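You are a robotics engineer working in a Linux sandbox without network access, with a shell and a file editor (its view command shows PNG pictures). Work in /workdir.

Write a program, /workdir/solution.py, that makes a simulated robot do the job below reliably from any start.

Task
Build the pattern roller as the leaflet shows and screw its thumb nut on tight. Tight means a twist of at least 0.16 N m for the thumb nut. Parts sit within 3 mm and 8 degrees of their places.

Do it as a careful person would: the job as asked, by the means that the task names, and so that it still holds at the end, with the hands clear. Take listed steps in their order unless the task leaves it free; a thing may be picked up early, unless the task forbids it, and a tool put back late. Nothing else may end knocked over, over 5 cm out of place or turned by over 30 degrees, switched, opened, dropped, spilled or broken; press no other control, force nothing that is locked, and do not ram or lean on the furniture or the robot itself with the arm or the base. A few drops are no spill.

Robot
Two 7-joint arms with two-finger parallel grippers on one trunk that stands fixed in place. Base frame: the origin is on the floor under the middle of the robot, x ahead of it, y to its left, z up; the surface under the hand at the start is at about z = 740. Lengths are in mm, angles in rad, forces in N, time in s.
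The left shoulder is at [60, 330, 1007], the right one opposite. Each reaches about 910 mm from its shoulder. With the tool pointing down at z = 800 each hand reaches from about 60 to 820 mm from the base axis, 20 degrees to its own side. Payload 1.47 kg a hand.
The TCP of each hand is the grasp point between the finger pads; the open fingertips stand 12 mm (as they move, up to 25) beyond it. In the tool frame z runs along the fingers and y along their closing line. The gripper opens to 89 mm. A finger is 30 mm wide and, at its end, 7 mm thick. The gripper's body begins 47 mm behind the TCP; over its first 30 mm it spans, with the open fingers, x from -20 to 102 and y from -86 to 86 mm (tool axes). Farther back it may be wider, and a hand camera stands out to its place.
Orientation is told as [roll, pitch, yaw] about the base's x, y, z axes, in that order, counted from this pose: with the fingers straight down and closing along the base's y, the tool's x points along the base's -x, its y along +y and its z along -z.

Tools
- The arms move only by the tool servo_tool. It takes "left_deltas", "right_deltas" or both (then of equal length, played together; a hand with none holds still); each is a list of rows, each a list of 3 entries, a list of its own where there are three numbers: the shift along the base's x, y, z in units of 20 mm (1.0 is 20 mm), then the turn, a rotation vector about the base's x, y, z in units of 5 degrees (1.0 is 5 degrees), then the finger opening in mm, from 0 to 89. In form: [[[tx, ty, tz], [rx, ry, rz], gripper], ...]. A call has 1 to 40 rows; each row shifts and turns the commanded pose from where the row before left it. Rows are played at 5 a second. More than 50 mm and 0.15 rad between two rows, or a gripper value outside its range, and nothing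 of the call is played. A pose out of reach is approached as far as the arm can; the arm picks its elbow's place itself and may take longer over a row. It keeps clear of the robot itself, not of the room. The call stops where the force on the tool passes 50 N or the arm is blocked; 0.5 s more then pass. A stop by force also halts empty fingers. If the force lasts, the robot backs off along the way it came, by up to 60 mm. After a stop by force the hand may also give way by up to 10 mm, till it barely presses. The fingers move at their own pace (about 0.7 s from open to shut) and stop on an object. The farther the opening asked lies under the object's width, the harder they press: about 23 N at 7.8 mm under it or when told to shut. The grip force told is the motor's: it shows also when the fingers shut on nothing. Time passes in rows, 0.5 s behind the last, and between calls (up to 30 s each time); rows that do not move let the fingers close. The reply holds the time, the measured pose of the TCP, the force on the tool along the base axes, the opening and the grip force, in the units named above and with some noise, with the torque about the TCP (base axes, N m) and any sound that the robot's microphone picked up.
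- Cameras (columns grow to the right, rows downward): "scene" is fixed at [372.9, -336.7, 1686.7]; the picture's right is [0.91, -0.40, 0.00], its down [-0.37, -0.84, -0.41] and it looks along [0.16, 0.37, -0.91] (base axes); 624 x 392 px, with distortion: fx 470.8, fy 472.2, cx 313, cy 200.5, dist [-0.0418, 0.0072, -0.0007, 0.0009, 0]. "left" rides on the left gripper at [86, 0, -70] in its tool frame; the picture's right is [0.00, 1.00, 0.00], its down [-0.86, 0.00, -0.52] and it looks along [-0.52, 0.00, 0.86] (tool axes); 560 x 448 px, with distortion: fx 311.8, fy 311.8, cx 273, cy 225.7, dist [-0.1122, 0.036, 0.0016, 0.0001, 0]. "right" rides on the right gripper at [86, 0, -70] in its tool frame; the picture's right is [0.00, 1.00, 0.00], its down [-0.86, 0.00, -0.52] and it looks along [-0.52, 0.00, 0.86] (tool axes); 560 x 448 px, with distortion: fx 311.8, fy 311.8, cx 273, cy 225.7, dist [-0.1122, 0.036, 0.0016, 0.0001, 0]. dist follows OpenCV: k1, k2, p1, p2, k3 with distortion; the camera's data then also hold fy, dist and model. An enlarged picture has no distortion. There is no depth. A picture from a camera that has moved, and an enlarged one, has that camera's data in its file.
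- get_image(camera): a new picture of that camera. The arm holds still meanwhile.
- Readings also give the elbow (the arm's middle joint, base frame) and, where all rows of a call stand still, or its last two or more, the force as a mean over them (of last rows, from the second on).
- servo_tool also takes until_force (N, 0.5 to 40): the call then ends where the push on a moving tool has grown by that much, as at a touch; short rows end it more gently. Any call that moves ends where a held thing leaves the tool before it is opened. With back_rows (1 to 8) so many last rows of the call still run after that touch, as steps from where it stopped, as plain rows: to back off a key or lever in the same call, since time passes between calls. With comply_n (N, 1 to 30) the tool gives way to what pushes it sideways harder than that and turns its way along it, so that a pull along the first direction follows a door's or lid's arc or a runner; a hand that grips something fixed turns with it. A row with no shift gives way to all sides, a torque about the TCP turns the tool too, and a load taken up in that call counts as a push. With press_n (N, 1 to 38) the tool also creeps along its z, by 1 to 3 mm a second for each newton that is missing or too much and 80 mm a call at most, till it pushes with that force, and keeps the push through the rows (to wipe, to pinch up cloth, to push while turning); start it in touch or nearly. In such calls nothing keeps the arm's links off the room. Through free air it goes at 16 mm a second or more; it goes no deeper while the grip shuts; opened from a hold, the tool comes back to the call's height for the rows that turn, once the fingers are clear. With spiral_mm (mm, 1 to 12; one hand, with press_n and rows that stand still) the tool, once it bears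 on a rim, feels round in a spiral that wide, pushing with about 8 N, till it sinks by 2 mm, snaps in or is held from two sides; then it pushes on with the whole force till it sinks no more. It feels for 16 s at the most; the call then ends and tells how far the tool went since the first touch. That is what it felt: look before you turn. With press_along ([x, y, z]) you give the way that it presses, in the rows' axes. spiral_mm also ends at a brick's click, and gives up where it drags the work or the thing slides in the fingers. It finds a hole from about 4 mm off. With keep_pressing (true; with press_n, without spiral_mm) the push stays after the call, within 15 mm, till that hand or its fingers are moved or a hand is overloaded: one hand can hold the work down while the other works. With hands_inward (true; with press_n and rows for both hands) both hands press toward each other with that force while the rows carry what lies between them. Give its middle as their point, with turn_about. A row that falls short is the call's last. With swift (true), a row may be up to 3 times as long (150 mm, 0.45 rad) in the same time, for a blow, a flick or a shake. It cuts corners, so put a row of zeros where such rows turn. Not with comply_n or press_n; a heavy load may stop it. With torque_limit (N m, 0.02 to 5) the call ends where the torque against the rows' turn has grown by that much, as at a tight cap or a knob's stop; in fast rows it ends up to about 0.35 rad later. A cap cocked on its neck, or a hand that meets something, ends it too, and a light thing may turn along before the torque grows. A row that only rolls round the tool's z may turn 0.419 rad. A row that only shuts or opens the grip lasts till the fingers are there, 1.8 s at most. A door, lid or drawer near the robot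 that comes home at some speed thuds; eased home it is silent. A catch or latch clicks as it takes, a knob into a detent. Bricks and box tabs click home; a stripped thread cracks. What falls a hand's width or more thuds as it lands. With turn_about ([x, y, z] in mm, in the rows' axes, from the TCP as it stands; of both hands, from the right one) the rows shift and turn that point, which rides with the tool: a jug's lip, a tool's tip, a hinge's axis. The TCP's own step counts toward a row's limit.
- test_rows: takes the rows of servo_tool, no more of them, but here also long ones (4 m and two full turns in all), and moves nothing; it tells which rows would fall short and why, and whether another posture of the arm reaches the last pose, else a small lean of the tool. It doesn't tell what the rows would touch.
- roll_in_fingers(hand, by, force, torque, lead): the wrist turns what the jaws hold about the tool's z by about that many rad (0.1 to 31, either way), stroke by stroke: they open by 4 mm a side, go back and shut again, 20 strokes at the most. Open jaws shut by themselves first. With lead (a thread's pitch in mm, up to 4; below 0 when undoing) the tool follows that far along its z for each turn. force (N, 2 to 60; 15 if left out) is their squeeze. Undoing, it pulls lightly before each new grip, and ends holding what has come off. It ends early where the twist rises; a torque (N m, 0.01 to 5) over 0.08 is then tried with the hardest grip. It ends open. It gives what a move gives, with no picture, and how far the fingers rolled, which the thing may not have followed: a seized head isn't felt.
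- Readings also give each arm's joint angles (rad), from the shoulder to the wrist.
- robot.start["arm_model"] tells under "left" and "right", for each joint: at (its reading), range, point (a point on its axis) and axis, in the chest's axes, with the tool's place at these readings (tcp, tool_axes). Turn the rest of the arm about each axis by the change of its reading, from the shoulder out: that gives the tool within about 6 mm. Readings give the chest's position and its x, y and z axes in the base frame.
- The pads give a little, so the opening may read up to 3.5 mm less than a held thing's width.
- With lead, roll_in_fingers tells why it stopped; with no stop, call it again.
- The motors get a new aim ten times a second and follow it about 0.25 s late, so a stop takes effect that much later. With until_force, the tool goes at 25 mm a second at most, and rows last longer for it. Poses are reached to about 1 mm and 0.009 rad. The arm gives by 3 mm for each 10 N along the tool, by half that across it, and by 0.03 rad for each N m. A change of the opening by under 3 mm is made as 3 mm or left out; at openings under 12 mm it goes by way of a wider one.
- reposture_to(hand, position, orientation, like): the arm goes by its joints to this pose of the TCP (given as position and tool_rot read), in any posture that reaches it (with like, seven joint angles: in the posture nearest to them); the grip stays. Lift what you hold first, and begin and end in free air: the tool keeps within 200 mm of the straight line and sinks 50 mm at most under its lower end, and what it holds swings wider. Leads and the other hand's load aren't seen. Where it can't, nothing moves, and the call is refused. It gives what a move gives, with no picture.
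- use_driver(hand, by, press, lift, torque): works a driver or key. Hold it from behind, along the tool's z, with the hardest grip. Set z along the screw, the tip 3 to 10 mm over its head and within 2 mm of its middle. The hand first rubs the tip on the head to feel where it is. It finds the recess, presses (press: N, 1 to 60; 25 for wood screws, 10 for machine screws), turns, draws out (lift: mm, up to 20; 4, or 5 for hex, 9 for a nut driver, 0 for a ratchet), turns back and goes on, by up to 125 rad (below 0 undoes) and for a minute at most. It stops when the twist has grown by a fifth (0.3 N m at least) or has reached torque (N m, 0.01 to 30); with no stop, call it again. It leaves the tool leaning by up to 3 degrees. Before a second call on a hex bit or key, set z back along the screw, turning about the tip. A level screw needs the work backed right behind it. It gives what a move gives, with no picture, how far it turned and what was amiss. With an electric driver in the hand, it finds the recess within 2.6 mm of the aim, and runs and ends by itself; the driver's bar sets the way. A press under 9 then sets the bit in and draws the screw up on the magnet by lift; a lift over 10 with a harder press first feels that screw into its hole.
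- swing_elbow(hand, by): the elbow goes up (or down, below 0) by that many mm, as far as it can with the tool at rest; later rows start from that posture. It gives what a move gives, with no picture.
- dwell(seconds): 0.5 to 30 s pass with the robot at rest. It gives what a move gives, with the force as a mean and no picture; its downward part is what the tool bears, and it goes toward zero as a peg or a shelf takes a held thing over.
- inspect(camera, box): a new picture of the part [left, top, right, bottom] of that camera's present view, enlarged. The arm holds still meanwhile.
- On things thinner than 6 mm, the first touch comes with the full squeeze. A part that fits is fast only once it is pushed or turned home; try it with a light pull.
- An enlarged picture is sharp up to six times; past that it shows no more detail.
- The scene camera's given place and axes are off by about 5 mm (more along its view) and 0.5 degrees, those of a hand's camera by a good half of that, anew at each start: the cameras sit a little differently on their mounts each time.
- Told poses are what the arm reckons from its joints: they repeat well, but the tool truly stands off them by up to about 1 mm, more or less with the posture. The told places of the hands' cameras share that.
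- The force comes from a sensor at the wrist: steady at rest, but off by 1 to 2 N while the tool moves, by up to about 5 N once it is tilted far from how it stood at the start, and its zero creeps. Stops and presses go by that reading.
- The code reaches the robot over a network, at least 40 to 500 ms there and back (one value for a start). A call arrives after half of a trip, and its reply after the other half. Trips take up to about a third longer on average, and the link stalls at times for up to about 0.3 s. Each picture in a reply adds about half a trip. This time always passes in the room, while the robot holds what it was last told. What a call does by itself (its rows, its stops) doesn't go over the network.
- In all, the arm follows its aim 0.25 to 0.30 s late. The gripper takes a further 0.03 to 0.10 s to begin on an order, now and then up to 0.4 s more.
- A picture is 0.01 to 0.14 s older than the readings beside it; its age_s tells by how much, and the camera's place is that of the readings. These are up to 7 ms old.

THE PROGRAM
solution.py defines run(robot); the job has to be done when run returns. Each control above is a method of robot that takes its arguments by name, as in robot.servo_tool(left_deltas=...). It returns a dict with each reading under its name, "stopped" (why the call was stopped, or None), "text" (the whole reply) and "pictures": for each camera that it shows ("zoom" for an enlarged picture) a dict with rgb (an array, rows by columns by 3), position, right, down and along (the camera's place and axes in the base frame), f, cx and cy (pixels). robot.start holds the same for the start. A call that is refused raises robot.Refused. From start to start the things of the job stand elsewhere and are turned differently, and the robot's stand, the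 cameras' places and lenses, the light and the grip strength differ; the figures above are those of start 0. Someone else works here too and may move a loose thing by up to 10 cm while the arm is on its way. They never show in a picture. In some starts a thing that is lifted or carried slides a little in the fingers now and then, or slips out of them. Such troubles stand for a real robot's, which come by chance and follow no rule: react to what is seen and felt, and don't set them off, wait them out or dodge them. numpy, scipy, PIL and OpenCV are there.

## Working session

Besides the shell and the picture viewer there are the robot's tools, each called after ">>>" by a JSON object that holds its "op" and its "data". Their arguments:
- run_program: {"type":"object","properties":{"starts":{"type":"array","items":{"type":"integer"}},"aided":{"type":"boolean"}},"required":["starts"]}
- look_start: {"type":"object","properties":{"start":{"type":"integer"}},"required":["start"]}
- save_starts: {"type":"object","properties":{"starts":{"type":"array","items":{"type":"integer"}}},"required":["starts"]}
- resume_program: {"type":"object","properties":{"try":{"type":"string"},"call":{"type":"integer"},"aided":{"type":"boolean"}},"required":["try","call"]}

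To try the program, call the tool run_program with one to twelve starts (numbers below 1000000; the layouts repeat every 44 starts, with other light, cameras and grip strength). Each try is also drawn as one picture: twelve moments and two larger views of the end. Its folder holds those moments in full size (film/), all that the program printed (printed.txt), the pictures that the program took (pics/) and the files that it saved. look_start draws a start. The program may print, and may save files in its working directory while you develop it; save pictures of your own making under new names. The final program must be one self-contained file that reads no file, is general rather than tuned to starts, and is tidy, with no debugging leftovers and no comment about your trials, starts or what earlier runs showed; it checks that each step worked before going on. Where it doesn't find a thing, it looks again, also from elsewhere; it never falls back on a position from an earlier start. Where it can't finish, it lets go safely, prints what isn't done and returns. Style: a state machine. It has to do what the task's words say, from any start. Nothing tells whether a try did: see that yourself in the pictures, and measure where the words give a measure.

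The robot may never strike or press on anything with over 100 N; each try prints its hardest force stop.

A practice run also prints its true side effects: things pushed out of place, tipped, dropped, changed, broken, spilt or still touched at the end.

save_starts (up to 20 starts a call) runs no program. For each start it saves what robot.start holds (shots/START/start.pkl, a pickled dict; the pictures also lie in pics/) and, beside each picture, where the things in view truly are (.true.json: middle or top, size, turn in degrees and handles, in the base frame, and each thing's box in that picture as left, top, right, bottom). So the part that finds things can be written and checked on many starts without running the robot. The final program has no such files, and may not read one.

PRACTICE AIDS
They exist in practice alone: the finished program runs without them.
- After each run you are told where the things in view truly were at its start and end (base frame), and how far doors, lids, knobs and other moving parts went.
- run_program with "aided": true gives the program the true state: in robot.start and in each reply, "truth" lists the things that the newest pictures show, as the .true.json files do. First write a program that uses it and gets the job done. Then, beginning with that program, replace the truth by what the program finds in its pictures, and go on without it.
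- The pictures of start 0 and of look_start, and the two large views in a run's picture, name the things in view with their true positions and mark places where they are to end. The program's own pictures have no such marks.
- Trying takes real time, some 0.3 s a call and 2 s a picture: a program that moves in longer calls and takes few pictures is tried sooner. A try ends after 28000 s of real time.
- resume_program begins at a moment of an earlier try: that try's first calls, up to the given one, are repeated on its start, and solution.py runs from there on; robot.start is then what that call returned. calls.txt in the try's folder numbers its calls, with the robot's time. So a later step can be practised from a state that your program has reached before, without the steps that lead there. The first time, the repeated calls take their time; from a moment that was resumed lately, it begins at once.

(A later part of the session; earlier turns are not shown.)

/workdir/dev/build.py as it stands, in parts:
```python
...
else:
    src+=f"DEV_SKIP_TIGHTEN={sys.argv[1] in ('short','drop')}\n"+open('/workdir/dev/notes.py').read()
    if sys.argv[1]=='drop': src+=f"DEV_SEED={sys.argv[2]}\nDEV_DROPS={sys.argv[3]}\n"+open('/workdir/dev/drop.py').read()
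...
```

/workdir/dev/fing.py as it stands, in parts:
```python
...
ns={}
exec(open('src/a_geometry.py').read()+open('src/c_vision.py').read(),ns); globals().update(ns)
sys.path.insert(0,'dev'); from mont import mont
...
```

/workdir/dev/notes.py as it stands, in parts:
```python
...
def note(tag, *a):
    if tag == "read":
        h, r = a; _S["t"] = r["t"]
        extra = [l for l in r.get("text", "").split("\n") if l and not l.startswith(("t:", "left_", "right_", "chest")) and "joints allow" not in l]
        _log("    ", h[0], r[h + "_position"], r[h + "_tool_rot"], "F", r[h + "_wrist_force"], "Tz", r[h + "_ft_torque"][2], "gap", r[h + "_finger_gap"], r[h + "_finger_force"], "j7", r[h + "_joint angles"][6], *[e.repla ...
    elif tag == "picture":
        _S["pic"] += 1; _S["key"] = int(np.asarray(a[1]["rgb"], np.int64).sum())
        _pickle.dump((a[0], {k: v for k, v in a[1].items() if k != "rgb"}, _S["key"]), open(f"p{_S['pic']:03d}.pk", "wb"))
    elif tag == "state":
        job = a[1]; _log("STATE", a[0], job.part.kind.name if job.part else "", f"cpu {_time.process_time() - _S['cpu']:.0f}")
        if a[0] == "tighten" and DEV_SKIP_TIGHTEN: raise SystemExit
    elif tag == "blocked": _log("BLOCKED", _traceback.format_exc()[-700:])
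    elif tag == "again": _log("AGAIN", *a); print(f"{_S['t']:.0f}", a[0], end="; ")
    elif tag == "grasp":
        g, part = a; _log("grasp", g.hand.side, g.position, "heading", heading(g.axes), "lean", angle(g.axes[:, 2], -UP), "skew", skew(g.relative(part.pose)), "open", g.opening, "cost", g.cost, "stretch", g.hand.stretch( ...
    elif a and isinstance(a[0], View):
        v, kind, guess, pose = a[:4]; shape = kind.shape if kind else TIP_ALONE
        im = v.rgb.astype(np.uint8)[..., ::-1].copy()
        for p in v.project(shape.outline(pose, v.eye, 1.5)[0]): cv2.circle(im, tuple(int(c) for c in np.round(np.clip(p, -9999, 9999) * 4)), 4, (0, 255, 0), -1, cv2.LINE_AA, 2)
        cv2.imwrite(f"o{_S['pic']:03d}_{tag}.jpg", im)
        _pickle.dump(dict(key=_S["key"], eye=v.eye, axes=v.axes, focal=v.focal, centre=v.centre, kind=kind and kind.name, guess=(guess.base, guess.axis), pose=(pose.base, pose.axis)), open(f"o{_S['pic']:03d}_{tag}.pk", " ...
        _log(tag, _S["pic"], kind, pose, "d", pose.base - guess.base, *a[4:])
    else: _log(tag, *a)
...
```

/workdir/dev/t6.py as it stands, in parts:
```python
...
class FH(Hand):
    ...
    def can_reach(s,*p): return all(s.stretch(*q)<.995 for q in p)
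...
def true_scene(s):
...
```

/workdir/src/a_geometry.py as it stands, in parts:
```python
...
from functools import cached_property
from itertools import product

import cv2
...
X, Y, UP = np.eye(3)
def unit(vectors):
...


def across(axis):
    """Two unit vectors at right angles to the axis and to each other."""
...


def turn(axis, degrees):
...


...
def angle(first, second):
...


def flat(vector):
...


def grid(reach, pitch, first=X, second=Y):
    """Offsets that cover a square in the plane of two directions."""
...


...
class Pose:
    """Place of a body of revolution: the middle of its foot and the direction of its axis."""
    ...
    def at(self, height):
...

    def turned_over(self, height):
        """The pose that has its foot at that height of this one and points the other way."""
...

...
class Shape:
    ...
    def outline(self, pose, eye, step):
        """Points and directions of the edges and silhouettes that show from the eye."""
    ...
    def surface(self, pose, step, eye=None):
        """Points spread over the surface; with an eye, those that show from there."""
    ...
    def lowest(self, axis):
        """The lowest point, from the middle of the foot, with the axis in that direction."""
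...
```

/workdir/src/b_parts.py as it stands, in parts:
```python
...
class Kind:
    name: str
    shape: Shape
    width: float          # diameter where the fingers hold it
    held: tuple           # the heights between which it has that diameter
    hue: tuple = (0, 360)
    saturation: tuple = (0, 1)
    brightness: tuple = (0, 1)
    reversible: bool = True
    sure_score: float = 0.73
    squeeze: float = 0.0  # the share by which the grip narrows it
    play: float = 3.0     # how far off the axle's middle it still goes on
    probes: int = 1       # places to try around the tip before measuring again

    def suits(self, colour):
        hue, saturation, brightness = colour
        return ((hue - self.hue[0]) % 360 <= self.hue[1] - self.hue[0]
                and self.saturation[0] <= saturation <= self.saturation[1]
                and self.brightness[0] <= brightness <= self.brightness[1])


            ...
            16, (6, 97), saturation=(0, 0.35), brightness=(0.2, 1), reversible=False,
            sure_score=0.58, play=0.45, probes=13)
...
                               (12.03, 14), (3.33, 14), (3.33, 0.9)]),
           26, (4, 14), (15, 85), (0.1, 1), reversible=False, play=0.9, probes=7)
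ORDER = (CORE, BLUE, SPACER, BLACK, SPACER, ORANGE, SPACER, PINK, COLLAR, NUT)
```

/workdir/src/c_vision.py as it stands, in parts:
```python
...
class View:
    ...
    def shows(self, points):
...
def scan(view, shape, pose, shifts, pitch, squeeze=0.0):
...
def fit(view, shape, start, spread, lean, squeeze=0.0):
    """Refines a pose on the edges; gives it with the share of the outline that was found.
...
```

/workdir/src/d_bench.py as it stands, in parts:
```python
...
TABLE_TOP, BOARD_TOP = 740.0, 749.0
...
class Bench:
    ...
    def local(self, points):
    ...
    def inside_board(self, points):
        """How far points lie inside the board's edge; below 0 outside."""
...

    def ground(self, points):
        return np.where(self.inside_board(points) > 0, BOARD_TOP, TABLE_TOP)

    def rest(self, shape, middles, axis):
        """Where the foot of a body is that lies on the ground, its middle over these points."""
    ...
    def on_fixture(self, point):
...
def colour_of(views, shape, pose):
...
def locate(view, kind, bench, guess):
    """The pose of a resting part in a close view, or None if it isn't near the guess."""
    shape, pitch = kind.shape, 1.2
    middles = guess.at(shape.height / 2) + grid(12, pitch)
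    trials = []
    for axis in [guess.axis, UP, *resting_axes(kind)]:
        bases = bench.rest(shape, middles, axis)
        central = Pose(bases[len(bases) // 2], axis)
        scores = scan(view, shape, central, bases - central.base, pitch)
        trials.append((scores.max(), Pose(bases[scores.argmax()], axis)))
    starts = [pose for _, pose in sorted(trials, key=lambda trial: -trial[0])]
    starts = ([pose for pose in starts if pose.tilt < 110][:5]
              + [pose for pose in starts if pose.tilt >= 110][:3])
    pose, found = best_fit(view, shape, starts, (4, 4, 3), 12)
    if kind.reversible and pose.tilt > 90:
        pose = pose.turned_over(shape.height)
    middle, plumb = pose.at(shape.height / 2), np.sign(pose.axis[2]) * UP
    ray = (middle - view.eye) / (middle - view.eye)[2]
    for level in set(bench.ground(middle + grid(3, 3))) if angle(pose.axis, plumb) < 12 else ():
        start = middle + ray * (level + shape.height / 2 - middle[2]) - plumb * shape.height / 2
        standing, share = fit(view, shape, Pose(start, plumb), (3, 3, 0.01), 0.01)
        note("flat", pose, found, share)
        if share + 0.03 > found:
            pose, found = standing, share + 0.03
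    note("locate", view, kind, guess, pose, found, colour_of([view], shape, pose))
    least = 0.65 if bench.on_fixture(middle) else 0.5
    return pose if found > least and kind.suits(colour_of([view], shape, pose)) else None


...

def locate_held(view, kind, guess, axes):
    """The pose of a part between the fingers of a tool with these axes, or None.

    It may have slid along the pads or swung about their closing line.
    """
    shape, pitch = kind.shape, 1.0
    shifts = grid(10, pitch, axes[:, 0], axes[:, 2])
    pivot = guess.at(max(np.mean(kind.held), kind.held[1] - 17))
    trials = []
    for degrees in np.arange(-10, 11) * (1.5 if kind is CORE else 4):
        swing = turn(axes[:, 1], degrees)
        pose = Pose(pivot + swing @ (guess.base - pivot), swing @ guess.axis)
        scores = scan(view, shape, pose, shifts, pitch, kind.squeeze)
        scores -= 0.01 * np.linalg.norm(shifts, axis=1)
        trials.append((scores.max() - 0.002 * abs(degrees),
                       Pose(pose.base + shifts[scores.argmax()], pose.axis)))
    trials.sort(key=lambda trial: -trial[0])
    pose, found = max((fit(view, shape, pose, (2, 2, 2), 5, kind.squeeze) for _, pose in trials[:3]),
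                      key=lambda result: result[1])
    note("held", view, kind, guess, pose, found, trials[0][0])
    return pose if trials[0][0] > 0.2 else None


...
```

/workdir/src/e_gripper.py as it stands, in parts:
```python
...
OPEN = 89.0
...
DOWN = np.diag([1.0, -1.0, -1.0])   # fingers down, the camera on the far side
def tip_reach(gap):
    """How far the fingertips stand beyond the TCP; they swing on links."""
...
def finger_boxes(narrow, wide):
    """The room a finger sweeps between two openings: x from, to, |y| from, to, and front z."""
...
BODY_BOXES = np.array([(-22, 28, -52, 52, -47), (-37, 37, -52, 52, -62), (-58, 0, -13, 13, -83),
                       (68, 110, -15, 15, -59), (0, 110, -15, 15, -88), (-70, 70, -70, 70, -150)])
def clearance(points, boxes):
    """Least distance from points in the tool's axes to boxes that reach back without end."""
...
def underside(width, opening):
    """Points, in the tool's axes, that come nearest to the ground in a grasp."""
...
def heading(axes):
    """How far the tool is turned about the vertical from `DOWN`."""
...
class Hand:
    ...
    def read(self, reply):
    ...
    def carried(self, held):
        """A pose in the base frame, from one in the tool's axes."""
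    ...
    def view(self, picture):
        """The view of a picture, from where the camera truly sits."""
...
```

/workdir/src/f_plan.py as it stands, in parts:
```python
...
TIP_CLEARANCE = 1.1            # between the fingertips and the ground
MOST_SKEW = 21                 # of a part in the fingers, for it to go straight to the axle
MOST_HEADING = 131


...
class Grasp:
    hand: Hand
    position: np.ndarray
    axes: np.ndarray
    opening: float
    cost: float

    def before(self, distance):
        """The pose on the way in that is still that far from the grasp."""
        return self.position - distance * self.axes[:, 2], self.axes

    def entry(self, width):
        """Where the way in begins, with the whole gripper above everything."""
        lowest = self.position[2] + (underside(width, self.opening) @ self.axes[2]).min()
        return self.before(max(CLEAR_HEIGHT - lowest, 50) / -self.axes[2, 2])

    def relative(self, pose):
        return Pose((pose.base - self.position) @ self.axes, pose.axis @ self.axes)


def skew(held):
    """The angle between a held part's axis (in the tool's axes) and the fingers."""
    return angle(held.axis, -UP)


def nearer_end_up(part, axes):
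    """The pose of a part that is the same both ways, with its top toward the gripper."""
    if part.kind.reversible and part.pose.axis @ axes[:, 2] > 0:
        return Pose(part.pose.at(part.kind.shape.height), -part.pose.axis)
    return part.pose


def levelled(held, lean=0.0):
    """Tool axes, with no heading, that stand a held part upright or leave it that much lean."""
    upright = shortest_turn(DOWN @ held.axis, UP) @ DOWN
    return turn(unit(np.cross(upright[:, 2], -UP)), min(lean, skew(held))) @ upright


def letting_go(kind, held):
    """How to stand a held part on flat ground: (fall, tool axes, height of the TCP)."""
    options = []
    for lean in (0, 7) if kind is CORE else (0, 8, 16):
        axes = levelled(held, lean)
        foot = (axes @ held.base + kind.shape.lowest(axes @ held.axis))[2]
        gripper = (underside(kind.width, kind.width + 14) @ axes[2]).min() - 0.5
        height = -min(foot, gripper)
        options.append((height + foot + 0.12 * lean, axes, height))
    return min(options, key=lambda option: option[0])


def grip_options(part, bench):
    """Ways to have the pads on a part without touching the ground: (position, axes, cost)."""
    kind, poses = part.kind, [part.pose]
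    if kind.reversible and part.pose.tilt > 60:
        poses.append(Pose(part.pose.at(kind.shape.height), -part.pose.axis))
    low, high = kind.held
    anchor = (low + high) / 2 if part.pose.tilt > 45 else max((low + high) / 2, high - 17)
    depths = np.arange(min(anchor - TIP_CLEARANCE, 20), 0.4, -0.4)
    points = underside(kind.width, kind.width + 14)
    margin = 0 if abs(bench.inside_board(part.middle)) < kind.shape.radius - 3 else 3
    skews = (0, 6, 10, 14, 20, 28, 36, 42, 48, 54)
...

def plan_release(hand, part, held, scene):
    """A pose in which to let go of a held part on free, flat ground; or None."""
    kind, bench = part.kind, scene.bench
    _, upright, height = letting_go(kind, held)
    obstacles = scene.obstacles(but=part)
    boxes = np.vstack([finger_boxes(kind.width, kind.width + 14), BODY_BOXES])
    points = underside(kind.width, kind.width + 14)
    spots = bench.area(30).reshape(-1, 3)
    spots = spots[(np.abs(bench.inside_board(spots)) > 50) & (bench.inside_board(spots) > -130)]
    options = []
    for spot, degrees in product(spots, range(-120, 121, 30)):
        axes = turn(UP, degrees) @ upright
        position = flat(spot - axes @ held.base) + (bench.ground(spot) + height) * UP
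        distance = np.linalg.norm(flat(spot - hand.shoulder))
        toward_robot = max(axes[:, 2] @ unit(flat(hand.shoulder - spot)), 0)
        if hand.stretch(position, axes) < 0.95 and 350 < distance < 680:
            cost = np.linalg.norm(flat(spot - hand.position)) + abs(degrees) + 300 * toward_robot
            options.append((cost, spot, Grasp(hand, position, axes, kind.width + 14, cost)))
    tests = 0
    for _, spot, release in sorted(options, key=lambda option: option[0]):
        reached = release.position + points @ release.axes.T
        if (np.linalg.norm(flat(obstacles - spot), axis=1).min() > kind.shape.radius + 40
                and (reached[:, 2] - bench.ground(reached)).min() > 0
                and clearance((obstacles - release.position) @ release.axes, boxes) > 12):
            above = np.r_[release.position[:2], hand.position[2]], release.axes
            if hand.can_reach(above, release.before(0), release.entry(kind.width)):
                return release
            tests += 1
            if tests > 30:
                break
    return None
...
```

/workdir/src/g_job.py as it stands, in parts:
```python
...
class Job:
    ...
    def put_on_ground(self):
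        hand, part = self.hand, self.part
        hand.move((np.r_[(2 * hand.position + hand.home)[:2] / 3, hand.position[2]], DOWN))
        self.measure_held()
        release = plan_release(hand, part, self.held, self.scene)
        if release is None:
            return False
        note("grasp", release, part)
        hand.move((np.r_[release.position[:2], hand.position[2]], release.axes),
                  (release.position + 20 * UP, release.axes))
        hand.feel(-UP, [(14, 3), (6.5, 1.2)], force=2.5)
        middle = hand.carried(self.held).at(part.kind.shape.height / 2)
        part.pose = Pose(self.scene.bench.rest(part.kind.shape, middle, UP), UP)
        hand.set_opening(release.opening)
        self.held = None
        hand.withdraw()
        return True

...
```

```bash
cd /workdir; python - <<'E'
def sub(p,a,b):
    s=open(p).read(); assert s.count(a)==1,(p,a,s.count(a)); open(p,'w').write(s.replace(a,b))
p='src/d_bench.py'; s=open(p).read()
a=s.index('    middle, plumb = pose.at'); b=s.index('def locate_held(')
s=s[:a]+'''    if min(pose.tilt, 180 - pose.tilt) < 12:
        pose = stood_flat(view, shape, bench, pose, found)
    note("locate", view, kind, guess, pose, found, colour_of([view], shape, pose))
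    least = 0.83 * kind.sure_score + 0.05 * bench.on_fixture(pose.at(shape.height / 2))
    return pose if found > least and kind.suits(colour_of([view], shape, pose)) else None


def stood_flat(view, shape, bench, pose, found):
    """The pose put flat on the ground, if the view allows that; else the pose as it is."""
    half, plumb = shape.height / 2, np.sign(pose.axis[2]) * UP
    middle = pose.at(half)
    sink = min(middle[2] - half - bench.ground(middle + grid(3, 3)), key=abs)
    ray = middle - view.eye
    start = Pose(middle - ray * sink / ray[2] - half * plumb, plumb)
    standing, share = fit(view, shape, start, (3, 3, 0.01), 0.01)
    nearly = angle(pose.axis, plumb) < 2.5 and abs(sink) < 2.3
    return standing if nearly or share > found - 0.015 else pose


def confirm(view, kind, pose):
    """The pose of a resting part once more, if it is still where it was; else None."""
    shown = view.shows(kind.shape.outline(pose, view.eye, 2)[0]).mean()
    if shown < 0.5:
        return pose
    shifts = grid(6, 0.8)
    scores = scan(view, kind.shape, pose, shifts, 0.8)
    spread, lean = ((2, 2, 0.01), 0.01) if abs(pose.axis[2]) > 0.999 else ((2, 2, 1.5), 4)
    now, found = fit(view, kind.shape, Pose(pose.base + shifts[scores.argmax()], pose.axis),
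                     spread, lean)
    note("confirm", view, kind, pose, now, found, scores.max(), shown)
    return now if found + scores.max() > 0.7 * shown else None


'''+s[b:]
open(p,'w').write(s)

p='src/f_plan.py'; s=open(p).read()
a=s.index('def skew(held)'); b=s.index('def plan_release(')
s=s[:a]+'''def skew(held):
    """The angle between a held part's axis (in the tool's axes) and the fingers."""
    return angle(held.axis, -UP)


def nearer_end_up(part, axes):
    """The pose of a part that is the same both ways, with its top toward the gripper."""
    if part.kind.reversible and part.pose.axis @ axes[:, 2] > 0:
        return part.pose.turned_over(part.kind.shape.height)
    return part.pose


def levelled(held, tilt=0.0):
    """Tool axes, with no heading, that stand a held part upright or leave it that much tilt."""
    slant = np.degrees(np.arctan2(held.axis[0], -held.axis[2]))
    return turn(Y, np.copysign(tilt, slant) - slant) @ DOWN


def letting_go(kind, held):
    """How best to put a held part on flat ground: (cost, tool axes, height of the TCP).

    One that the tool can't lean far enough to stand up is laid on its side.
    """
    options = []
    for tilt, cost in kind.releases:
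        axes = levelled(held, tilt)
        foot = (axes @ held.base + kind.shape.lowest(axes @ held.axis))[2]
        gripper = (underside(kind.width, kind.width + 14) @ axes[2]).min() - 0.5
        height = -min(foot, gripper)
        too_far = max(angle(axes[:, 2], -UP) - MOST_LEAN, 0)
        options.append((height + foot + cost + 5 * too_far, axes, height))
    return min(options, key=lambda option: option[0])


def finger_directions(pose):
    """Tool axes, with their slant to the part, that shut the pads on its round side from above."""
    level = unit(np.cross(UP, pose.axis)) if abs(pose.axis[2]) < 0.998 else across(pose.axis)[1]
    for roll, slant in product(range(0, 360, 10), {*SLANTS, *(-slant for slant in SLANTS)}):
        closing = turn(pose.axis, roll) @ level
        fingers = turn(closing, slant) @ -pose.axis
        axes = np.stack([np.cross(closing, fingers), closing, fingers], 1)
        if (angle(fingers, -UP) < MOST_LEAN and abs(closing[2]) < 0.3
                and abs(heading(axes)) < MOST_HEADING):
            yield axes, abs(slant)


def grip_options(part, bench):
    """Ways to have the pads on a part without touching the ground: (pose, position, axes, cost)."""
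    kind, poses = part.kind, [part.pose]
    if kind.reversible and part.pose.tilt > 60:
        poses.append(part.pose.turned_over(kind.shape.height))
    low, high = kind.held
    middle = (low + high) / 2
    if part.pose.tilt < 45:
        anchors = [max(middle, high - 17)]
    else:
        anchors = [middle + shift for shift in (0, -14, 14, -28, 28) if middle + abs(shift) < high]
    points = underside(kind.width, kind.width + 14)
    margin = 0 if abs(bench.inside_board(part.middle)) < kind.shape.radius - 3 else 3
    for pose, anchor in product(poses, anchors):
        depths = np.arange(min(anchor - TIP_CLEARANCE, 20), 0.4, -0.4)
        for (axes, slant), aside in product(finger_directions(pose), (0, -3, 3, -7, 7, -12, 12)):
            if (kind.reversible and slant > 90 or aside and not slant
                    or abs(aside) > 7 and pose.tilt < 120):
                continue
            offsets = np.c_[np.full_like(depths, aside), 0 * depths, depths - tip_reach(kind.width)]
            positions = pose.at(anchor) + offsets @ axes.T
            reached = positions[:, None] + points @ axes.T
            fits = (reached[..., 2] - bench.ground(reached, margin)).min(1) > TIP_CLEARANCE - 0.05
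            if slant < MOST_LEAN:
                overhang = ((pose.base - reached) @ pose.axis).max(1)
                fits &= overhang < (-0.7 if slant < MOST_SKEW else 4)
            if fits.any():
                first = fits.argmax()
                cost = (0.04 * min(slant, 54) + 0.03 * abs(aside) + 0.004 * abs(heading(axes))
                        + 0.02 * abs(anchor - anchors[0]) + 2 * (1 - depths[first] / depths[0])
                        + 0.03 * max(angle(axes[:, 2], -UP) - 40, 0))
                yield pose, positions[first], axes, cost


def clear_grasps(part, scene, hands):
    """The grasps that keep clear of everything else, the best first."""
    kind = part.kind
    obstacles = scene.obstacles(but=part)
    distances = np.linalg.norm(flat(obstacles - part.middle), axis=1)
    near = obstacles[distances < 120]
    tall = np.vstack([obstacles[(distances < 230) & (obstacles[:, 2] > part.middle[2] + 8)],
                      kind.shape.surface(part.pose, 4)])
    queue = []
    for pose, position, axes, cost in grip_options(part, scene.bench):
        held = Pose((pose.base - position) @ axes, pose.axis @ axes)
        if skew(held) > MOST_SKEW:
            cost += 3 + 0.6 * letting_go(kind, held)[0]
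        for hand, spare in product(hands, (14, 8)):
            grasp = Grasp(hand, position, axes, min(kind.width + spare, OPEN))
            stretch = hand.stretch(position, axes)
            if stretch < 0.985:
                extra = 20 * max(stretch - 0.95, 0) + 0.08 * (14 - spare) + 1.5 * hands.index(hand)
                heappush(queue, (cost + extra, False, id(grasp), grasp))
    while queue:
        cost, checked, key, grasp = heappop(queue)
        if checked:
            yield grasp
        elif grasp.hand.stretch(*grasp.entry(kind.width)) < 0.988:
            at_fingers = clearance((near - grasp.position) @ grasp.axes,
                                   finger_boxes(kind.width, grasp.opening))
            at_body = clearance((tall - grasp.position) @ grasp.axes, BODY_BOXES)
            if at_fingers > 1 and at_body > 3:
                cost += 0.4 * max(6 - at_fingers, 0) + 0.2 * max(12 - at_body, 0)
                heappush(queue, (cost, True, key, grasp))


def plan_grasp(part, scene, hands):
    """The best clear grasp that an arm reaches, or None."""
    beyond = []
    for grasp in clear_grasps(part, scene, hands):
        if any(other.hand is grasp.hand and np.abs(other.axes - grasp.axes).max() < 0.12
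               for other in beyond):
            continue
        if grasp.hand.can_reach(grasp.entry(part.kind.width), grasp.before(0)):
            return grasp
        beyond.append(grasp)
        if len(beyond) > 40:
            break
    return None


'''+s[b:]
open(p,'w').write(s)
sub(p,'''    opening: float
    cost: float
''','''    opening: float
''')
sub(p,'''
    def relative(self, pose):
        return Pose((pose.base - self.position) @ self.axes, pose.axis @ self.axes)
''','')
sub(p,'''MOST_HEADING = 131
''','''MOST_LEAN, MOST_HEADING = 57, 131
SLANTS = (0, 6, 10, 14, 20, 28, 36, 42, 48, 54, 70, 90, 110, 126, 132, 138, 144)
''')
sub(p,'''            cost = np.linalg.norm(flat(spot - hand.position)) + abs(degrees) + 300 * toward_robot
            options.append((cost, spot, Grasp(hand, position, axes, kind.width + 14, cost)))
''','''            cost = np.linalg.norm(flat(spot - hand.position)) + abs(degrees) + 300 * awkward
            options.append((cost, spot, Grasp(hand, position, axes, kind.width + 14)))
''')
sub(p,'''        toward_robot = max(axes[:, 2] @ unit(flat(hand.shoulder - spot)), 0)
''','''        inward = unit(flat(hand.shoulder - spot))
        awkward = max(axes[:, 2] @ inward, 0) + max(-axes @ held.axis @ inward, 0)
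''')
sub(p,'''    _, upright, height = letting_go(kind, held)
''','''    _, leaning, height = letting_go(kind, held)
    room = kind.shape.radius + 40 + np.linalg.norm(flat(leaning @ held.axis)) * kind.shape.height / 2
''')
sub(p,'''    spots = spots[(np.abs(bench.inside_board(spots)) > 50) & (bench.inside_board(spots) > -130)]
''','''    spots = spots[(np.abs(bench.inside_board(spots)) > room - 10) & (bench.inside_board(spots) > -130)]
''')
sub(p,'''        axes = turn(UP, degrees) @ upright
        position = flat(spot - axes @ held.base) + (bench.ground(spot) + height) * UP
''','''        axes = turn(UP, degrees) @ leaning
        position = (flat(spot - axes @ held.at(kind.shape.height / 2))
                    + (bench.ground(spot) + height) * UP)
''')
sub(p,'''.min() > kind.shape.radius + 40
''','''.min() > room
''')
sub('src/d_bench.py','''    def ground(self, points):
        return np.where(self.inside_board(points) > 0, BOARD_TOP, TABLE_TOP)
''','''    def ground(self, points, margin=0.0):
        """The height of what is under the points, with the board taken wider by the margin."""
        return np.where(self.inside_board(points) > -margin, BOARD_TOP, TABLE_TOP)
''')
sub('src/a_geometry.py','''from itertools import product
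''','''from heapq import heappop, heappush
from itertools import product
''')
p='src/b_parts.py'
sub(p,'''    probes: int = 1       # places to try around the tip before measuring again
''','''    probes: int = 1       # places to try around the tip before measuring again
    releases: tuple = ((0, 0), (8, 1), (16, 2))   # tilts at which it may be put down, with costs
''')
sub(p,'play=0.45, probes=13)','play=0.45, probes=13, releases=((0, 0), (7, 1), (95, 12)))')
sub(p,'play=0.9, probes=7)','play=0.9, probes=7,\n           releases=((0, 0), (8, 1), (16, 2), (90, 12), (98, 13)))')
p='src/g_job.py'
sub(p,'''        middle = hand.carried(self.held).at(part.kind.shape.height / 2)
        part.pose = Pose(self.scene.bench.rest(part.kind.shape, middle, UP), UP)
''','''        part.pose = hand.carried(self.held)
        axis = UP if part.pose.tilt < 45 else part.pose.axis
        part.pose = Pose(self.scene.bench.rest(part.kind.shape, part.middle, axis), axis)
''')
sub('dev/notes.py','''"skew", skew(g.relative(part.pose)), "open", g.opening, "cost", g.cost,''','''"skew", angle(part.pose.axis, -g.axes[:, 2]), "open", g.opening,''')
E
cat > dev/t14.py <<'E'
import sys; sys.path.insert(0,'dev')
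from t6 import *
rng=np.random.default_rng(int(sys.argv[2])); mode=sys.argv[1]; N=int(sys.argv[3]); res=Counter(); T=[]
def free(sc,p):
    pts=p.kind.shape.surface(p.pose,2); ob=sc.obstacles(but=p); ob=ob[np.linalg.norm(flat(ob-p.middle),axis=1)<90]
    if (pts[:,2]<sc.bench.ground(pts)-.3).any(): return False
    if not len(ob): return True
    from scipy.spatial import cKDTree
    d,i=cKDTree(pts[:,:2]).query(ob[:,:2]); low=ob[:,2]<pts[:,2].max()+0
    return not (d[low]<1.5).any() and not sc.bench.on_fixture(p.middle)
for it in range(N):
    s=int(rng.integers(44)); sc=true_scene(s); n={'core':0,'nut':9,'flip':9,'rim':9}.get(mode,int(rng.integers(1,9)))
    sc.stacked=list(ORDER[:n]); sc.loose=sc.loose[n:]; p=sc.loose[0]; k=p.kind; src=p.middle
    while True:
        u=rng.random()**(2 if mode in('ring','nut') else 1); m=sc.bench.axle+u*(src-sc.bench.axle)+rng.normal(size=3)*(35 if mode in('ring','nut') else 60)*np.array([1,1,0])
        ax={'core':turn(UP,rng.random()*360)@turn(Y,95.3)@UP,'flip':-UP,'rim':turn(UP,rng.random()*360)@X}.get(mode,UP)
        p.pose=Pose(sc.bench.rest(k.shape,m,ax),ax)
        if free(sc,p): break
    steps=[]; loc0=sc.bench.local(p.middle).round()
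    for step in range(4):
        t0=time.time(); g=plan_grasp(p,sc,[L,R] if p.middle[1]>0 else [R,L]); T.append(time.time()-t0)
        if g is None: steps.append('NONE'); break
        pose=nearer_end_up(p,g.axes); held=Pose((pose.base-g.position)@g.axes,pose.axis@g.axes)
        if skew(held)<=MOST_SKEW: steps.append('ok'); break
        g.hand.position=g.position+150*UP; r=plan_release(g.hand,p,held,sc)
        if r is None: steps.append('NOREL'); break
        a=r.axes@held.axis; steps.append(f's{skew(held):.0f}>t{angle(a,UP):.0f}'); fall=(r.position+r.axes@held.base+k.shape.lowest(a))[2]-sc.bench.ground(r.position+r.axes@held.base)
        if fall>4: steps[-1]+=f'(fall {fall:.0f})'
        a=UP if a[2]>.7 else (unit(flat(a)) if k is NUT else a)
        p.pose=Pose(sc.bench.rest(k.shape,r.position+r.axes@held.at(k.shape.height/2),a),a)
    res[' '.join(steps)]+=1
    if steps[-1]!='ok': print('  fail',s,k.name,n,loc0,ax,steps,flush=True)
print(mode,dict(res),f'cpu {np.mean(T):.1f} max {np.max(T):.1f}')
E
(timeout 280 python dev/t14.py ring 1 60; timeout 280 python dev/t14.py core 1 30) > /tmp/a.txt 2>&1 & (timeout 280 python dev/t14.py flip 1 30; timeout 280 python dev/t14.py nut 1 50) > /tmp/b.txt 2>&1; wait; cat /tmp/a.txt /tmp/b.txt
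```

```text
  fail 19 spacer 4 [ 58. -29. 754.] [0. 0. 1.] ['NONE']
  fail 6 spacer 6 [ 34.  31. 754.] [0. 0. 1.] ['NONE']
ring {'ok': 58, 'NONE': 2} cpu 1.1 max 4.2
core {'s42>t0 ok': 15, 's48>t0 ok': 1, 's54>t0 ok': 7, 's90>t95 s42>t0 ok': 5, 's110>t95 s42>t0 ok': 1, 's90>t95 s54>t0 ok': 1} cpu 2.7 max 4.5
flip {'s126>t98 s36>t16 ok': 20, 's126>t98 s70>t16 ok': 8, 's126>t90 s36>t16 ok': 1, 's138>t98 s36>t16 ok': 1} cpu 1.0 max 2.4
nut {'ok': 50} cpu 3.4 max 9.6
```

```bash
cd /workdir && ls && wc -l src/* && cat src/a_geometry.py src/b_parts.py
```

```text
dev
pics
runs
shots
solution.py
src
start0
view
  149 src/a_geometry.py
   59 src/b_parts.py
  168 src/c_vision.py
  399 src/d_bench.py
  253 src/e_gripper.py
  208 src/f_plan.py
  343 src/g_job.py
 1579 total
"""Builds the pattern roller of the leaflet and screws its thumb nut tight.

All parts are bodies of revolution, so each is described by its profile and found by matching
that profile's outline to the edges in the pictures of the hand cameras. A state machine takes
the parts in the leaflet's order: look, grasp, measure in the hand, thread on the axle, check.
Lengths are in mm, angles in degrees, forces in N, all in the base frame unless noted.
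"""
from collections import Counter
from dataclasses import dataclass
from functools import cached_property
from heapq import heappop, heappush
from itertools import product

import cv2
import numpy as np
from scipy.spatial.transform import Rotation

# ---------------------------------------------------------------------------------- geometry

X, Y, UP = np.eye(3)


def unit(vectors):
    return vectors / np.maximum(np.linalg.norm(vectors, axis=-1, keepdims=True), 1e-9)


def across(axis):
    """Two unit vectors at right angles to the axis and to each other."""
    first = unit(np.cross(Y if abs(axis[1]) < 0.9 else X, axis))
    return first, np.cross(axis, first)


def turn(axis, degrees):
    return Rotation.from_rotvec(np.radians(degrees) * np.asarray(axis, float)).as_matrix()


def shortest_turn(source, target):
    normal = np.cross(source, target)
    return turn(unit(normal), angle(source, target))


def angle(first, second):
    return float(np.degrees(np.arccos(np.clip(first @ second, -1, 1))))


def flat(vector):
    return np.asarray(vector, float) * [1, 1, 0]


def grid(reach, pitch, first=X, second=Y):
    """Offsets that cover a square in the plane of two directions."""
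    steps = np.arange(-round(reach / pitch), round(reach / pitch) + 1) * pitch
    return (steps[:, None, None] * first + steps[None, :, None] * second).reshape(-1, 3)


@dataclass
class Pose:
    """Place of a body of revolution: the middle of its foot and the direction of its axis."""
    base: np.ndarray
    axis: np.ndarray

    def at(self, height):
        return self.base + height * self.axis

    def turned_over(self, height):
        """The pose that has its foot at that height of this one and points the other way."""
        return Pose(self.at(height), -self.axis)

    @property
    def tilt(self):
        return angle(self.axis, UP)


class Shape:
    """A body of revolution, given by the closed (radius, height) profile of its material."""
    CELL = 0.1

    def __init__(self, profile, plain=()):
        """Corners listed in `plain` show no edge in a picture."""
        self.profile = np.array(profile, float)
        self.radius, self.height = self.profile.max(0)
        self.corners = [corner for index, corner in enumerate(self.profile)
                        if corner[0] > 0 and index not in plain]
        self.sides = list(zip(self.profile, np.roll(self.profile, -1, 0)))
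        cells = np.round(self.profile / self.CELL).astype(np.int32) + [0, 1]
        solid = np.zeros(cells.max(0)[::-1] + 3, np.uint8)
        cv2.fillPoly(solid, [cells.astype(np.int32)], 1)
        self.solid = cv2.erode(solid, np.ones((3, 3), np.uint8))

    @staticmethod
    def _circle(radius, height, step):
        phase = np.linspace(0, 2 * np.pi, max(10, int(2 * np.pi * radius / step)), endpoint=False)
        cos, sin = np.cos(phase), np.sin(phase)
        return (np.stack([radius * cos, radius * sin, np.full_like(cos, height)], 1),
                np.stack([-sin, cos, np.zeros_like(cos)], 1))

    def _visible(self, points, eye):
        """Follows the lines of sight through the material; all in the body's own axes."""
        distances = np.geomspace(0.4, self.height + 2 * self.radius, 24)[:, None]
        path = points[:, None] + unit(eye - points)[:, None] * distances
        row = np.clip(path[..., 2] / self.CELL + 1.5, 0, len(self.solid) - 1)
        column = np.minimum(np.hypot(path[..., 0], path[..., 1]) / self.CELL + 0.5,
                            self.solid.shape[1] - 1)
        return ~self.solid[row.astype(int), column.astype(int)].any(1)

    @staticmethod
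    def _facing(pose, eye):
        """The body's axes with x turned toward the eye, and the eye in these axes."""
        toward = eye - pose.base
        out = unit(toward - (toward @ pose.axis) * pose.axis + 1e-6)
        axes = np.array([out, np.cross(pose.axis, out), pose.axis])
        return axes, axes @ toward

    def outline(self, pose, eye, step):
        """Points and directions of the edges and silhouettes that show from the eye."""
        axes, eye = self._facing(pose, eye)
        pieces = [self._circle(radius, height, step) for radius, height in self.corners]
        for (r0, h0), (r1, h1) in self.sides:
            if h1 - h0 < 2.5 or r0 == 0:
                continue
            cos = (r0 - (r1 - r0) * (h0 - eye[2]) / (h1 - h0)) / max(eye[0], 1e-6)
            if abs(cos) < 1:
                share = np.linspace(0, 1, int((h1 - h0) / step / 2) + 3)[1:-1, None]
                for sin in np.sqrt(1 - cos ** 2) * np.array([1, -1]):
                    foot, top = np.array([[r0 * cos, r0 * sin, h0], [r1 * cos, r1 * sin, h1]])
                    pieces.append((foot + share * (top - foot), unit(top - foot) + 0 * share))
        points, directions = map(np.concatenate, zip(*pieces))
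        shown = self._visible(points, eye)
        return pose.base + points[shown] @ axes, directions[shown] @ axes

    def surface(self, pose, step, eye=None):
        """Points spread over the surface; with an eye, those that show from there."""
        axes, own_eye = self._facing(pose, pose.base + X + Y if eye is None else eye)
        rings = []
        for start, end in self.sides:
            count = max(1, round(np.linalg.norm(end - start) / step))
            shares = (np.arange(count) + (0 if eye is None else 0.5)) / count
            rings += [self._circle(*(start + share * (end - start)), step)[0] for share in shares]
        points = np.concatenate(rings)
        if eye is not None:
            points = points[self._visible(points, own_eye)]
        return pose.base + points @ axes

    def lowest(self, axis):
        """The lowest point, from the middle of the foot, with the axis in that direction."""
        downhill = unit(axis[2] * axis - UP)
        points = self.profile[:, :1] * downhill + self.profile[:, 1:] * axis
        return points[points[:, 2].argmin()]

# ------------------------------------------------------------------------------------- parts

BORE, CHAMFER = 8.6, 1.0


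def ring(radius, height, ribs=()):
    """A ring with a chamfered bore; `ribs` is the profile of what stands out all around it."""
    mouth = BORE + CHAMFER
    return Shape([(mouth, 0), (radius, 0), *ribs, (radius, height), (mouth, height),
                  (BORE, height - CHAMFER), (BORE, CHAMFER)], plain=(0, 2, 5) if ribs else (0,))


@dataclass(frozen=True)
class Kind:
    name: str
    shape: Shape
    width: float          # diameter where the fingers hold it
    held: tuple           # the heights between which it has that diameter
    hue: tuple = (0, 360)
    saturation: tuple = (0, 1)
    brightness: tuple = (0, 1)
    reversible: bool = True
    sure_score: float = 0.73
    squeeze: float = 0.0  # the share by which the grip narrows it
    play: float = 3.0     # how far off the axle's middle it still goes on
    probes: int = 1       # places to try around the tip before measuring again
    releases: tuple = ((0, 0), (8, 1), (16, 2))   # tilts at which it may be put down, with costs

    def suits(self, colour):
        hue, saturation, brightness = colour
        return ((hue - self.hue[0]) % 360 <= self.hue[1] - self.hue[0]
                and self.saturation[0] <= saturation <= self.saturation[1]
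                and self.brightness[0] <= brightness <= self.brightness[1])


STUDDED = ring(24.85, 14)
RIBBED = ring(24.85, 14, ribs=[(24.85, 1.7), (26, 1.7), (26, 12.3), (24.85, 12.3)])


def pattern_ring(colour, shape, **looks):
    return Kind(f"{colour} ring", shape, 51, (0, 14), sure_score=0.58, squeeze=0.03, **looks)


CORE = Kind("core", Shape([(4.45, 0), (17, 0), (17, 6), (8, 6), (8, 96.8), (6.45, 100),
                           (4.45, 100)], plain=(3, 4)),
            16, (6, 97), saturation=(0, 0.35), brightness=(0.2, 1), reversible=False,
            sure_score=0.58, play=0.45, probes=13, releases=((0, 0), (7, 1), (95, 12)))
BLUE = pattern_ring("blue", STUDDED, hue=(180, 245), saturation=(0.36, 1))
BLACK = pattern_ring("black", STUDDED, saturation=(0, 0.35), brightness=(0, 0.45))
ORANGE = pattern_ring("orange", STUDDED, hue=(8, 60), saturation=(0.4, 1), brightness=(0.3, 1))
PINK = pattern_ring("pink", RIBBED, hue=(290, 365), saturation=(0.15, 1), brightness=(0.3, 1))
SPACER = Kind("spacer", ring(16, 9), 32, (0, 9), (10, 62), (0.12, 0.8), (0.2, 1))
COLLAR = Kind("end collar", ring(19, 9), 38, (0, 9), saturation=(0, 0.25), brightness=(0.45, 1))
NUT = Kind("thumb nut", Shape([(4.2, 0), (7, 0), (7, 4), (12, 4), (12.93, 4.9), (12.93, 13.1),
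                               (12.03, 14), (3.33, 14), (3.33, 0.9)]),
           26, (4, 14), (15, 85), (0.1, 1), reversible=False, play=0.9, probes=7,
           releases=((0, 0), (8, 1), (16, 2), (90, 12), (98, 13)))
ORDER = (CORE, BLUE, SPACER, BLACK, SPACER, ORANGE, SPACER, PINK, COLLAR, NUT)
```

```bash
cd /workdir && cat src/c_vision.py
```

```text
# ------------------------------------------------------------------------------------ vision

class View:
    """A picture with its camera."""

    def __init__(self, picture, eye_shift=0.0):
        self.rgb = np.asarray(picture["rgb"], np.float32)
        self.smooth = cv2.GaussianBlur(self.rgb, (0, 0), 0.8)
        self.eye = np.asarray(picture["position"], float) + eye_shift
        self.axes = np.array([picture["right"], picture["down"], picture["along"]], float)
        self.focal = np.array([picture["f"], picture.get("fy", picture["f"])])
        self.centre = np.array([picture["cx"], picture["cy"]])
        self.lens = picture.get("dist", np.zeros(5))
        self.clear = np.ones(self.rgb.shape[:2], np.uint8)
        self._fields = {}

    def project(self, points):
        seen = (points - self.eye) @ self.axes.T
        depth = np.maximum(seen[..., 2], 1.0)
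        x, y = seen[..., 0] / depth, seen[..., 1] / depth
        k1, k2, p1, p2, k3 = self.lens
        r2 = x * x + y * y
        radial = 1 + r2 * (k1 + r2 * (k2 + r2 * k3))
        bent = np.stack([x * radial + 2 * p1 * x * y + p2 * (r2 + 2 * x * x),
                         y * radial + 2 * p2 * x * y + p1 * (r2 + 2 * y * y)], -1)
        return bent * self.focal + self.centre

    def edge_geometry(self, points, directions):
        """Pixels of edge points, their change per mm of shift, and the edges' normals."""
        probes = self.project(points[:, None] + np.vstack([np.zeros(3), 0.1 * np.eye(3)]))
        pixels, slopes = probes[:, 0], (probes[:, 1:] - probes[:, :1]) / 0.1
        along = unit(np.einsum("ni,nij->nj", directions, slopes))
        return pixels, slopes, along[:, ::-1] * [1, -1]

    def scale(self, point):
        """Pixels per mm at a point."""
        return self.focal[0] / max((point - self.eye) @ self.axes[2], 1.0)

    def cover(self, corners):
        """Marks what lies behind a convex body as hidden."""
        hull = cv2.convexHull(np.clip(self.project(corners), -3000, 3000).astype(np.int32))
        cv2.fillConvexPoly(self.clear, hull, 0)

    def frames(self, point):
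        pixel = self.project(point)
        return bool(np.all(pixel > 0) and np.all(pixel < self.clear.shape[::-1]))

    def shows(self, points):
        return sample(self.clear, self.project(points)[None], cv2.INTER_NEAREST)[0] > 0

    def colour(self, points):
        """Median hue (degrees), saturation and brightness (0 to 1) of the points."""
        points = points[self.shows(points)]
        if not len(points):
            return np.zeros(3)
        rgb = np.median(sample(self.smooth, self.project(points)[None])[0], 0)
        return cv2.cvtColor(np.float32([[rgb / 255]]), cv2.COLOR_RGB2HSV)[0, 0]

    @cached_property
    def clutter(self):
        """High where edges of several directions meet, as on a small thing."""
        field = self.edge_field(1)
        return (cv2.GaussianBlur(np.linalg.norm(field, axis=2), (0, 0), 7)
                - np.linalg.norm(cv2.GaussianBlur(field, (0, 0), 7), axis=2))

    def edge_field(self, blur):
        """Cosine and sine of twice the direction of the edge at each pixel, 0 where none is."""
        if blur not in self._fields:
            soft = cv2.GaussianBlur(self.rgb, (0, 0), 0.8 * blur)
            dx = cv2.Sobel(soft, cv2.CV_32F, 1, 0, scale=blur / 8)
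            dy = cv2.Sobel(soft, cv2.CV_32F, 0, 1, scale=blur / 8)
            xx, yy, xy = (dx * dx).sum(2), (dy * dy).sum(2), (dx * dy).sum(2)
            field = np.dstack([xx - yy, 2 * xy]) * (self.clear / (xx + yy + 36))[..., None]
            self._fields[blur] = field
        return self._fields[blur]


def sample(image, pixels, method=cv2.INTER_LINEAR):
    return cv2.remap(image, np.ascontiguousarray(pixels, np.float32), None, method)


def even_weights(directions, slopes, normals):
    """Weights that let all edge directions count alike, so that one straight edge earns little."""
    lengths = np.linalg.norm(np.einsum("ni,nij->nj", directions, slopes), axis=1)
    weights = lengths / (np.square(normals @ normals.T) @ lengths + 1e-9)
    return weights / weights.sum()


def edge_scores(view, points, directions, shifts, pitch):
    """How well the points lie on edges (up to 1) for each of the shifts, `pitch` mm apart."""
    pixels, slopes, normals = view.edge_geometry(points, directions)
    field = view.edge_field(max(1, round(0.5 * pitch * view.scale(points.mean(0)))))
    places = np.float32(shifts) @ np.float32(slopes) + np.float32(pixels)[:, None]
    nx, ny = normals.T
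    wanted = np.stack([nx * nx - ny * ny, 2 * nx * ny], 1)
    wanted *= even_weights(directions, slopes, normals)[:, None]
    return (sample(field, places) @ np.float32(wanted[:, :, None])).sum(0)[:, 0]


def narrowed(view, points, pose, share):
    """The points of a body that is squeezed by that share from the picture's left and right."""
    return points - share * np.outer((points - pose.base) @ view.axes[0], view.axes[0])


def scan(view, shape, pose, shifts, pitch, squeeze=0.0):
    points, directions = shape.outline(pose, view.eye, 1.5 * pitch + 1)
    return edge_scores(view, narrowed(view, points, pose, squeeze), directions, shifts, pitch)


def match_edges(view, points, directions, window):
    """Looks across each edge point for the picture's edge, up to `window` mm away.

    Gives the distances to it (mm), their change with a shift of the points, and weights.
    """
    pixels, slopes, normals = view.edge_geometry(points, directions)
    scale = view.scale(points.mean(0))
    reach = int(max(2, window * scale))
    steps = np.arange(-reach - 2, reach + 3.0)
    lines = pixels[:, None] + normals[:, None] * steps[:, None]
    sideways = (normals[:, ::-1] * [1, -1])[:, None]
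    colours = sum(sample(view.smooth, lines + k * sideways) for k in (-1.5, 0, 1.5)) / 3
    contrast = np.linalg.norm(colours[:, 2:] - colours[:, :-2], axis=2) / 2
    before, here, after = contrast[:, :-2], contrast[:, 1:-1], contrast[:, 2:]
    strength = ((here >= before) & (here > after)) * here ** 2 / (here ** 2 + 9)
    best = np.arange(len(points)), (strength * np.exp(-(steps[2:-2] / reach) ** 2)).argmax(1)
    bend = np.minimum(before[best] - 2 * here[best] + after[best], -1e-6)
    offsets = steps[2:-2][best[1]] + np.clip(0.5 * (before[best] - after[best]) / bend, -1, 1)
    inside = sample(view.clear, lines[:, [0, -1]], cv2.INTER_NEAREST).all(1)
    gains = np.einsum("nij,nj->ni", slopes, normals)
    return offsets / scale, gains / scale, strength[best] * inside


def robust_step(gains, errors, weights, window, sigmas, pull):
    """Least squares that discounts outliers, with a prior of widths `sigmas` around `pull`."""
    prior = np.diag(1 / np.square(sigmas))
    step = np.zeros(len(sigmas))
    for _ in range(4):
        misfit = (errors - gains @ step) / (0.35 * window)
        trust = weights / (1 + misfit ** 2) ** 2 * 30 / len(errors) / (0.15 * window) ** 2
        step = np.linalg.solve(gains.T @ (gains * trust[:, None]) + prior,
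                               gains.T @ (trust * errors) + prior @ pull)
    return step


def fit(view, shape, start, spread, lean, squeeze=0.0):
    """Refines a pose on the edges; gives it with the share of the outline that was found.

    `spread` (mm along x, y, z) and `lean` (degrees) tell how far it may be from the start,
    `squeeze` by about what share the body is narrowed.
    """
    half = shape.height / 2
    middle, axis, share = start.at(half), start.axis, squeeze
    finest = max(0.35, 1.5 / view.scale(middle))
    sigmas = np.r_[spread, np.radians([lean, lean]), squeeze / 2 + 1e-6, 0.006]
    for window in np.maximum(finest, (2.5, 2, 1.5, 1.2, 1, 0.8, 0.6, 0.5, 0.4, 0.35)):
        pose = Pose(middle - half * axis, axis)
        points, directions = shape.outline(pose, view.eye, 1.0)
        points = narrowed(view, points, pose, share)
        errors, gains, weights = match_edges(view, points, directions, window)
        arms, hinges = points - middle, np.array(across(axis))
        gains = np.c_[gains, np.cross(arms, gains) @ hinges.T,
                      -(gains @ view.axes[0]) * (arms @ view.axes[0]), (gains * arms).sum(1)]
        pull = np.r_[start.at(half) - middle, hinges @ np.cross(axis, start.axis), squeeze - share, 0]
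        step = robust_step(gains, errors, weights, window, sigmas, pull)
        middle, axis = middle + step[:3], unit(axis + np.cross(step[3:5] @ hinges, axis))
        share += step[5]
    found = weights * np.exp(-((errors - gains @ step) / (0.6 * finest)) ** 2)
    return Pose(middle - half * axis, axis), float(found.mean())
```

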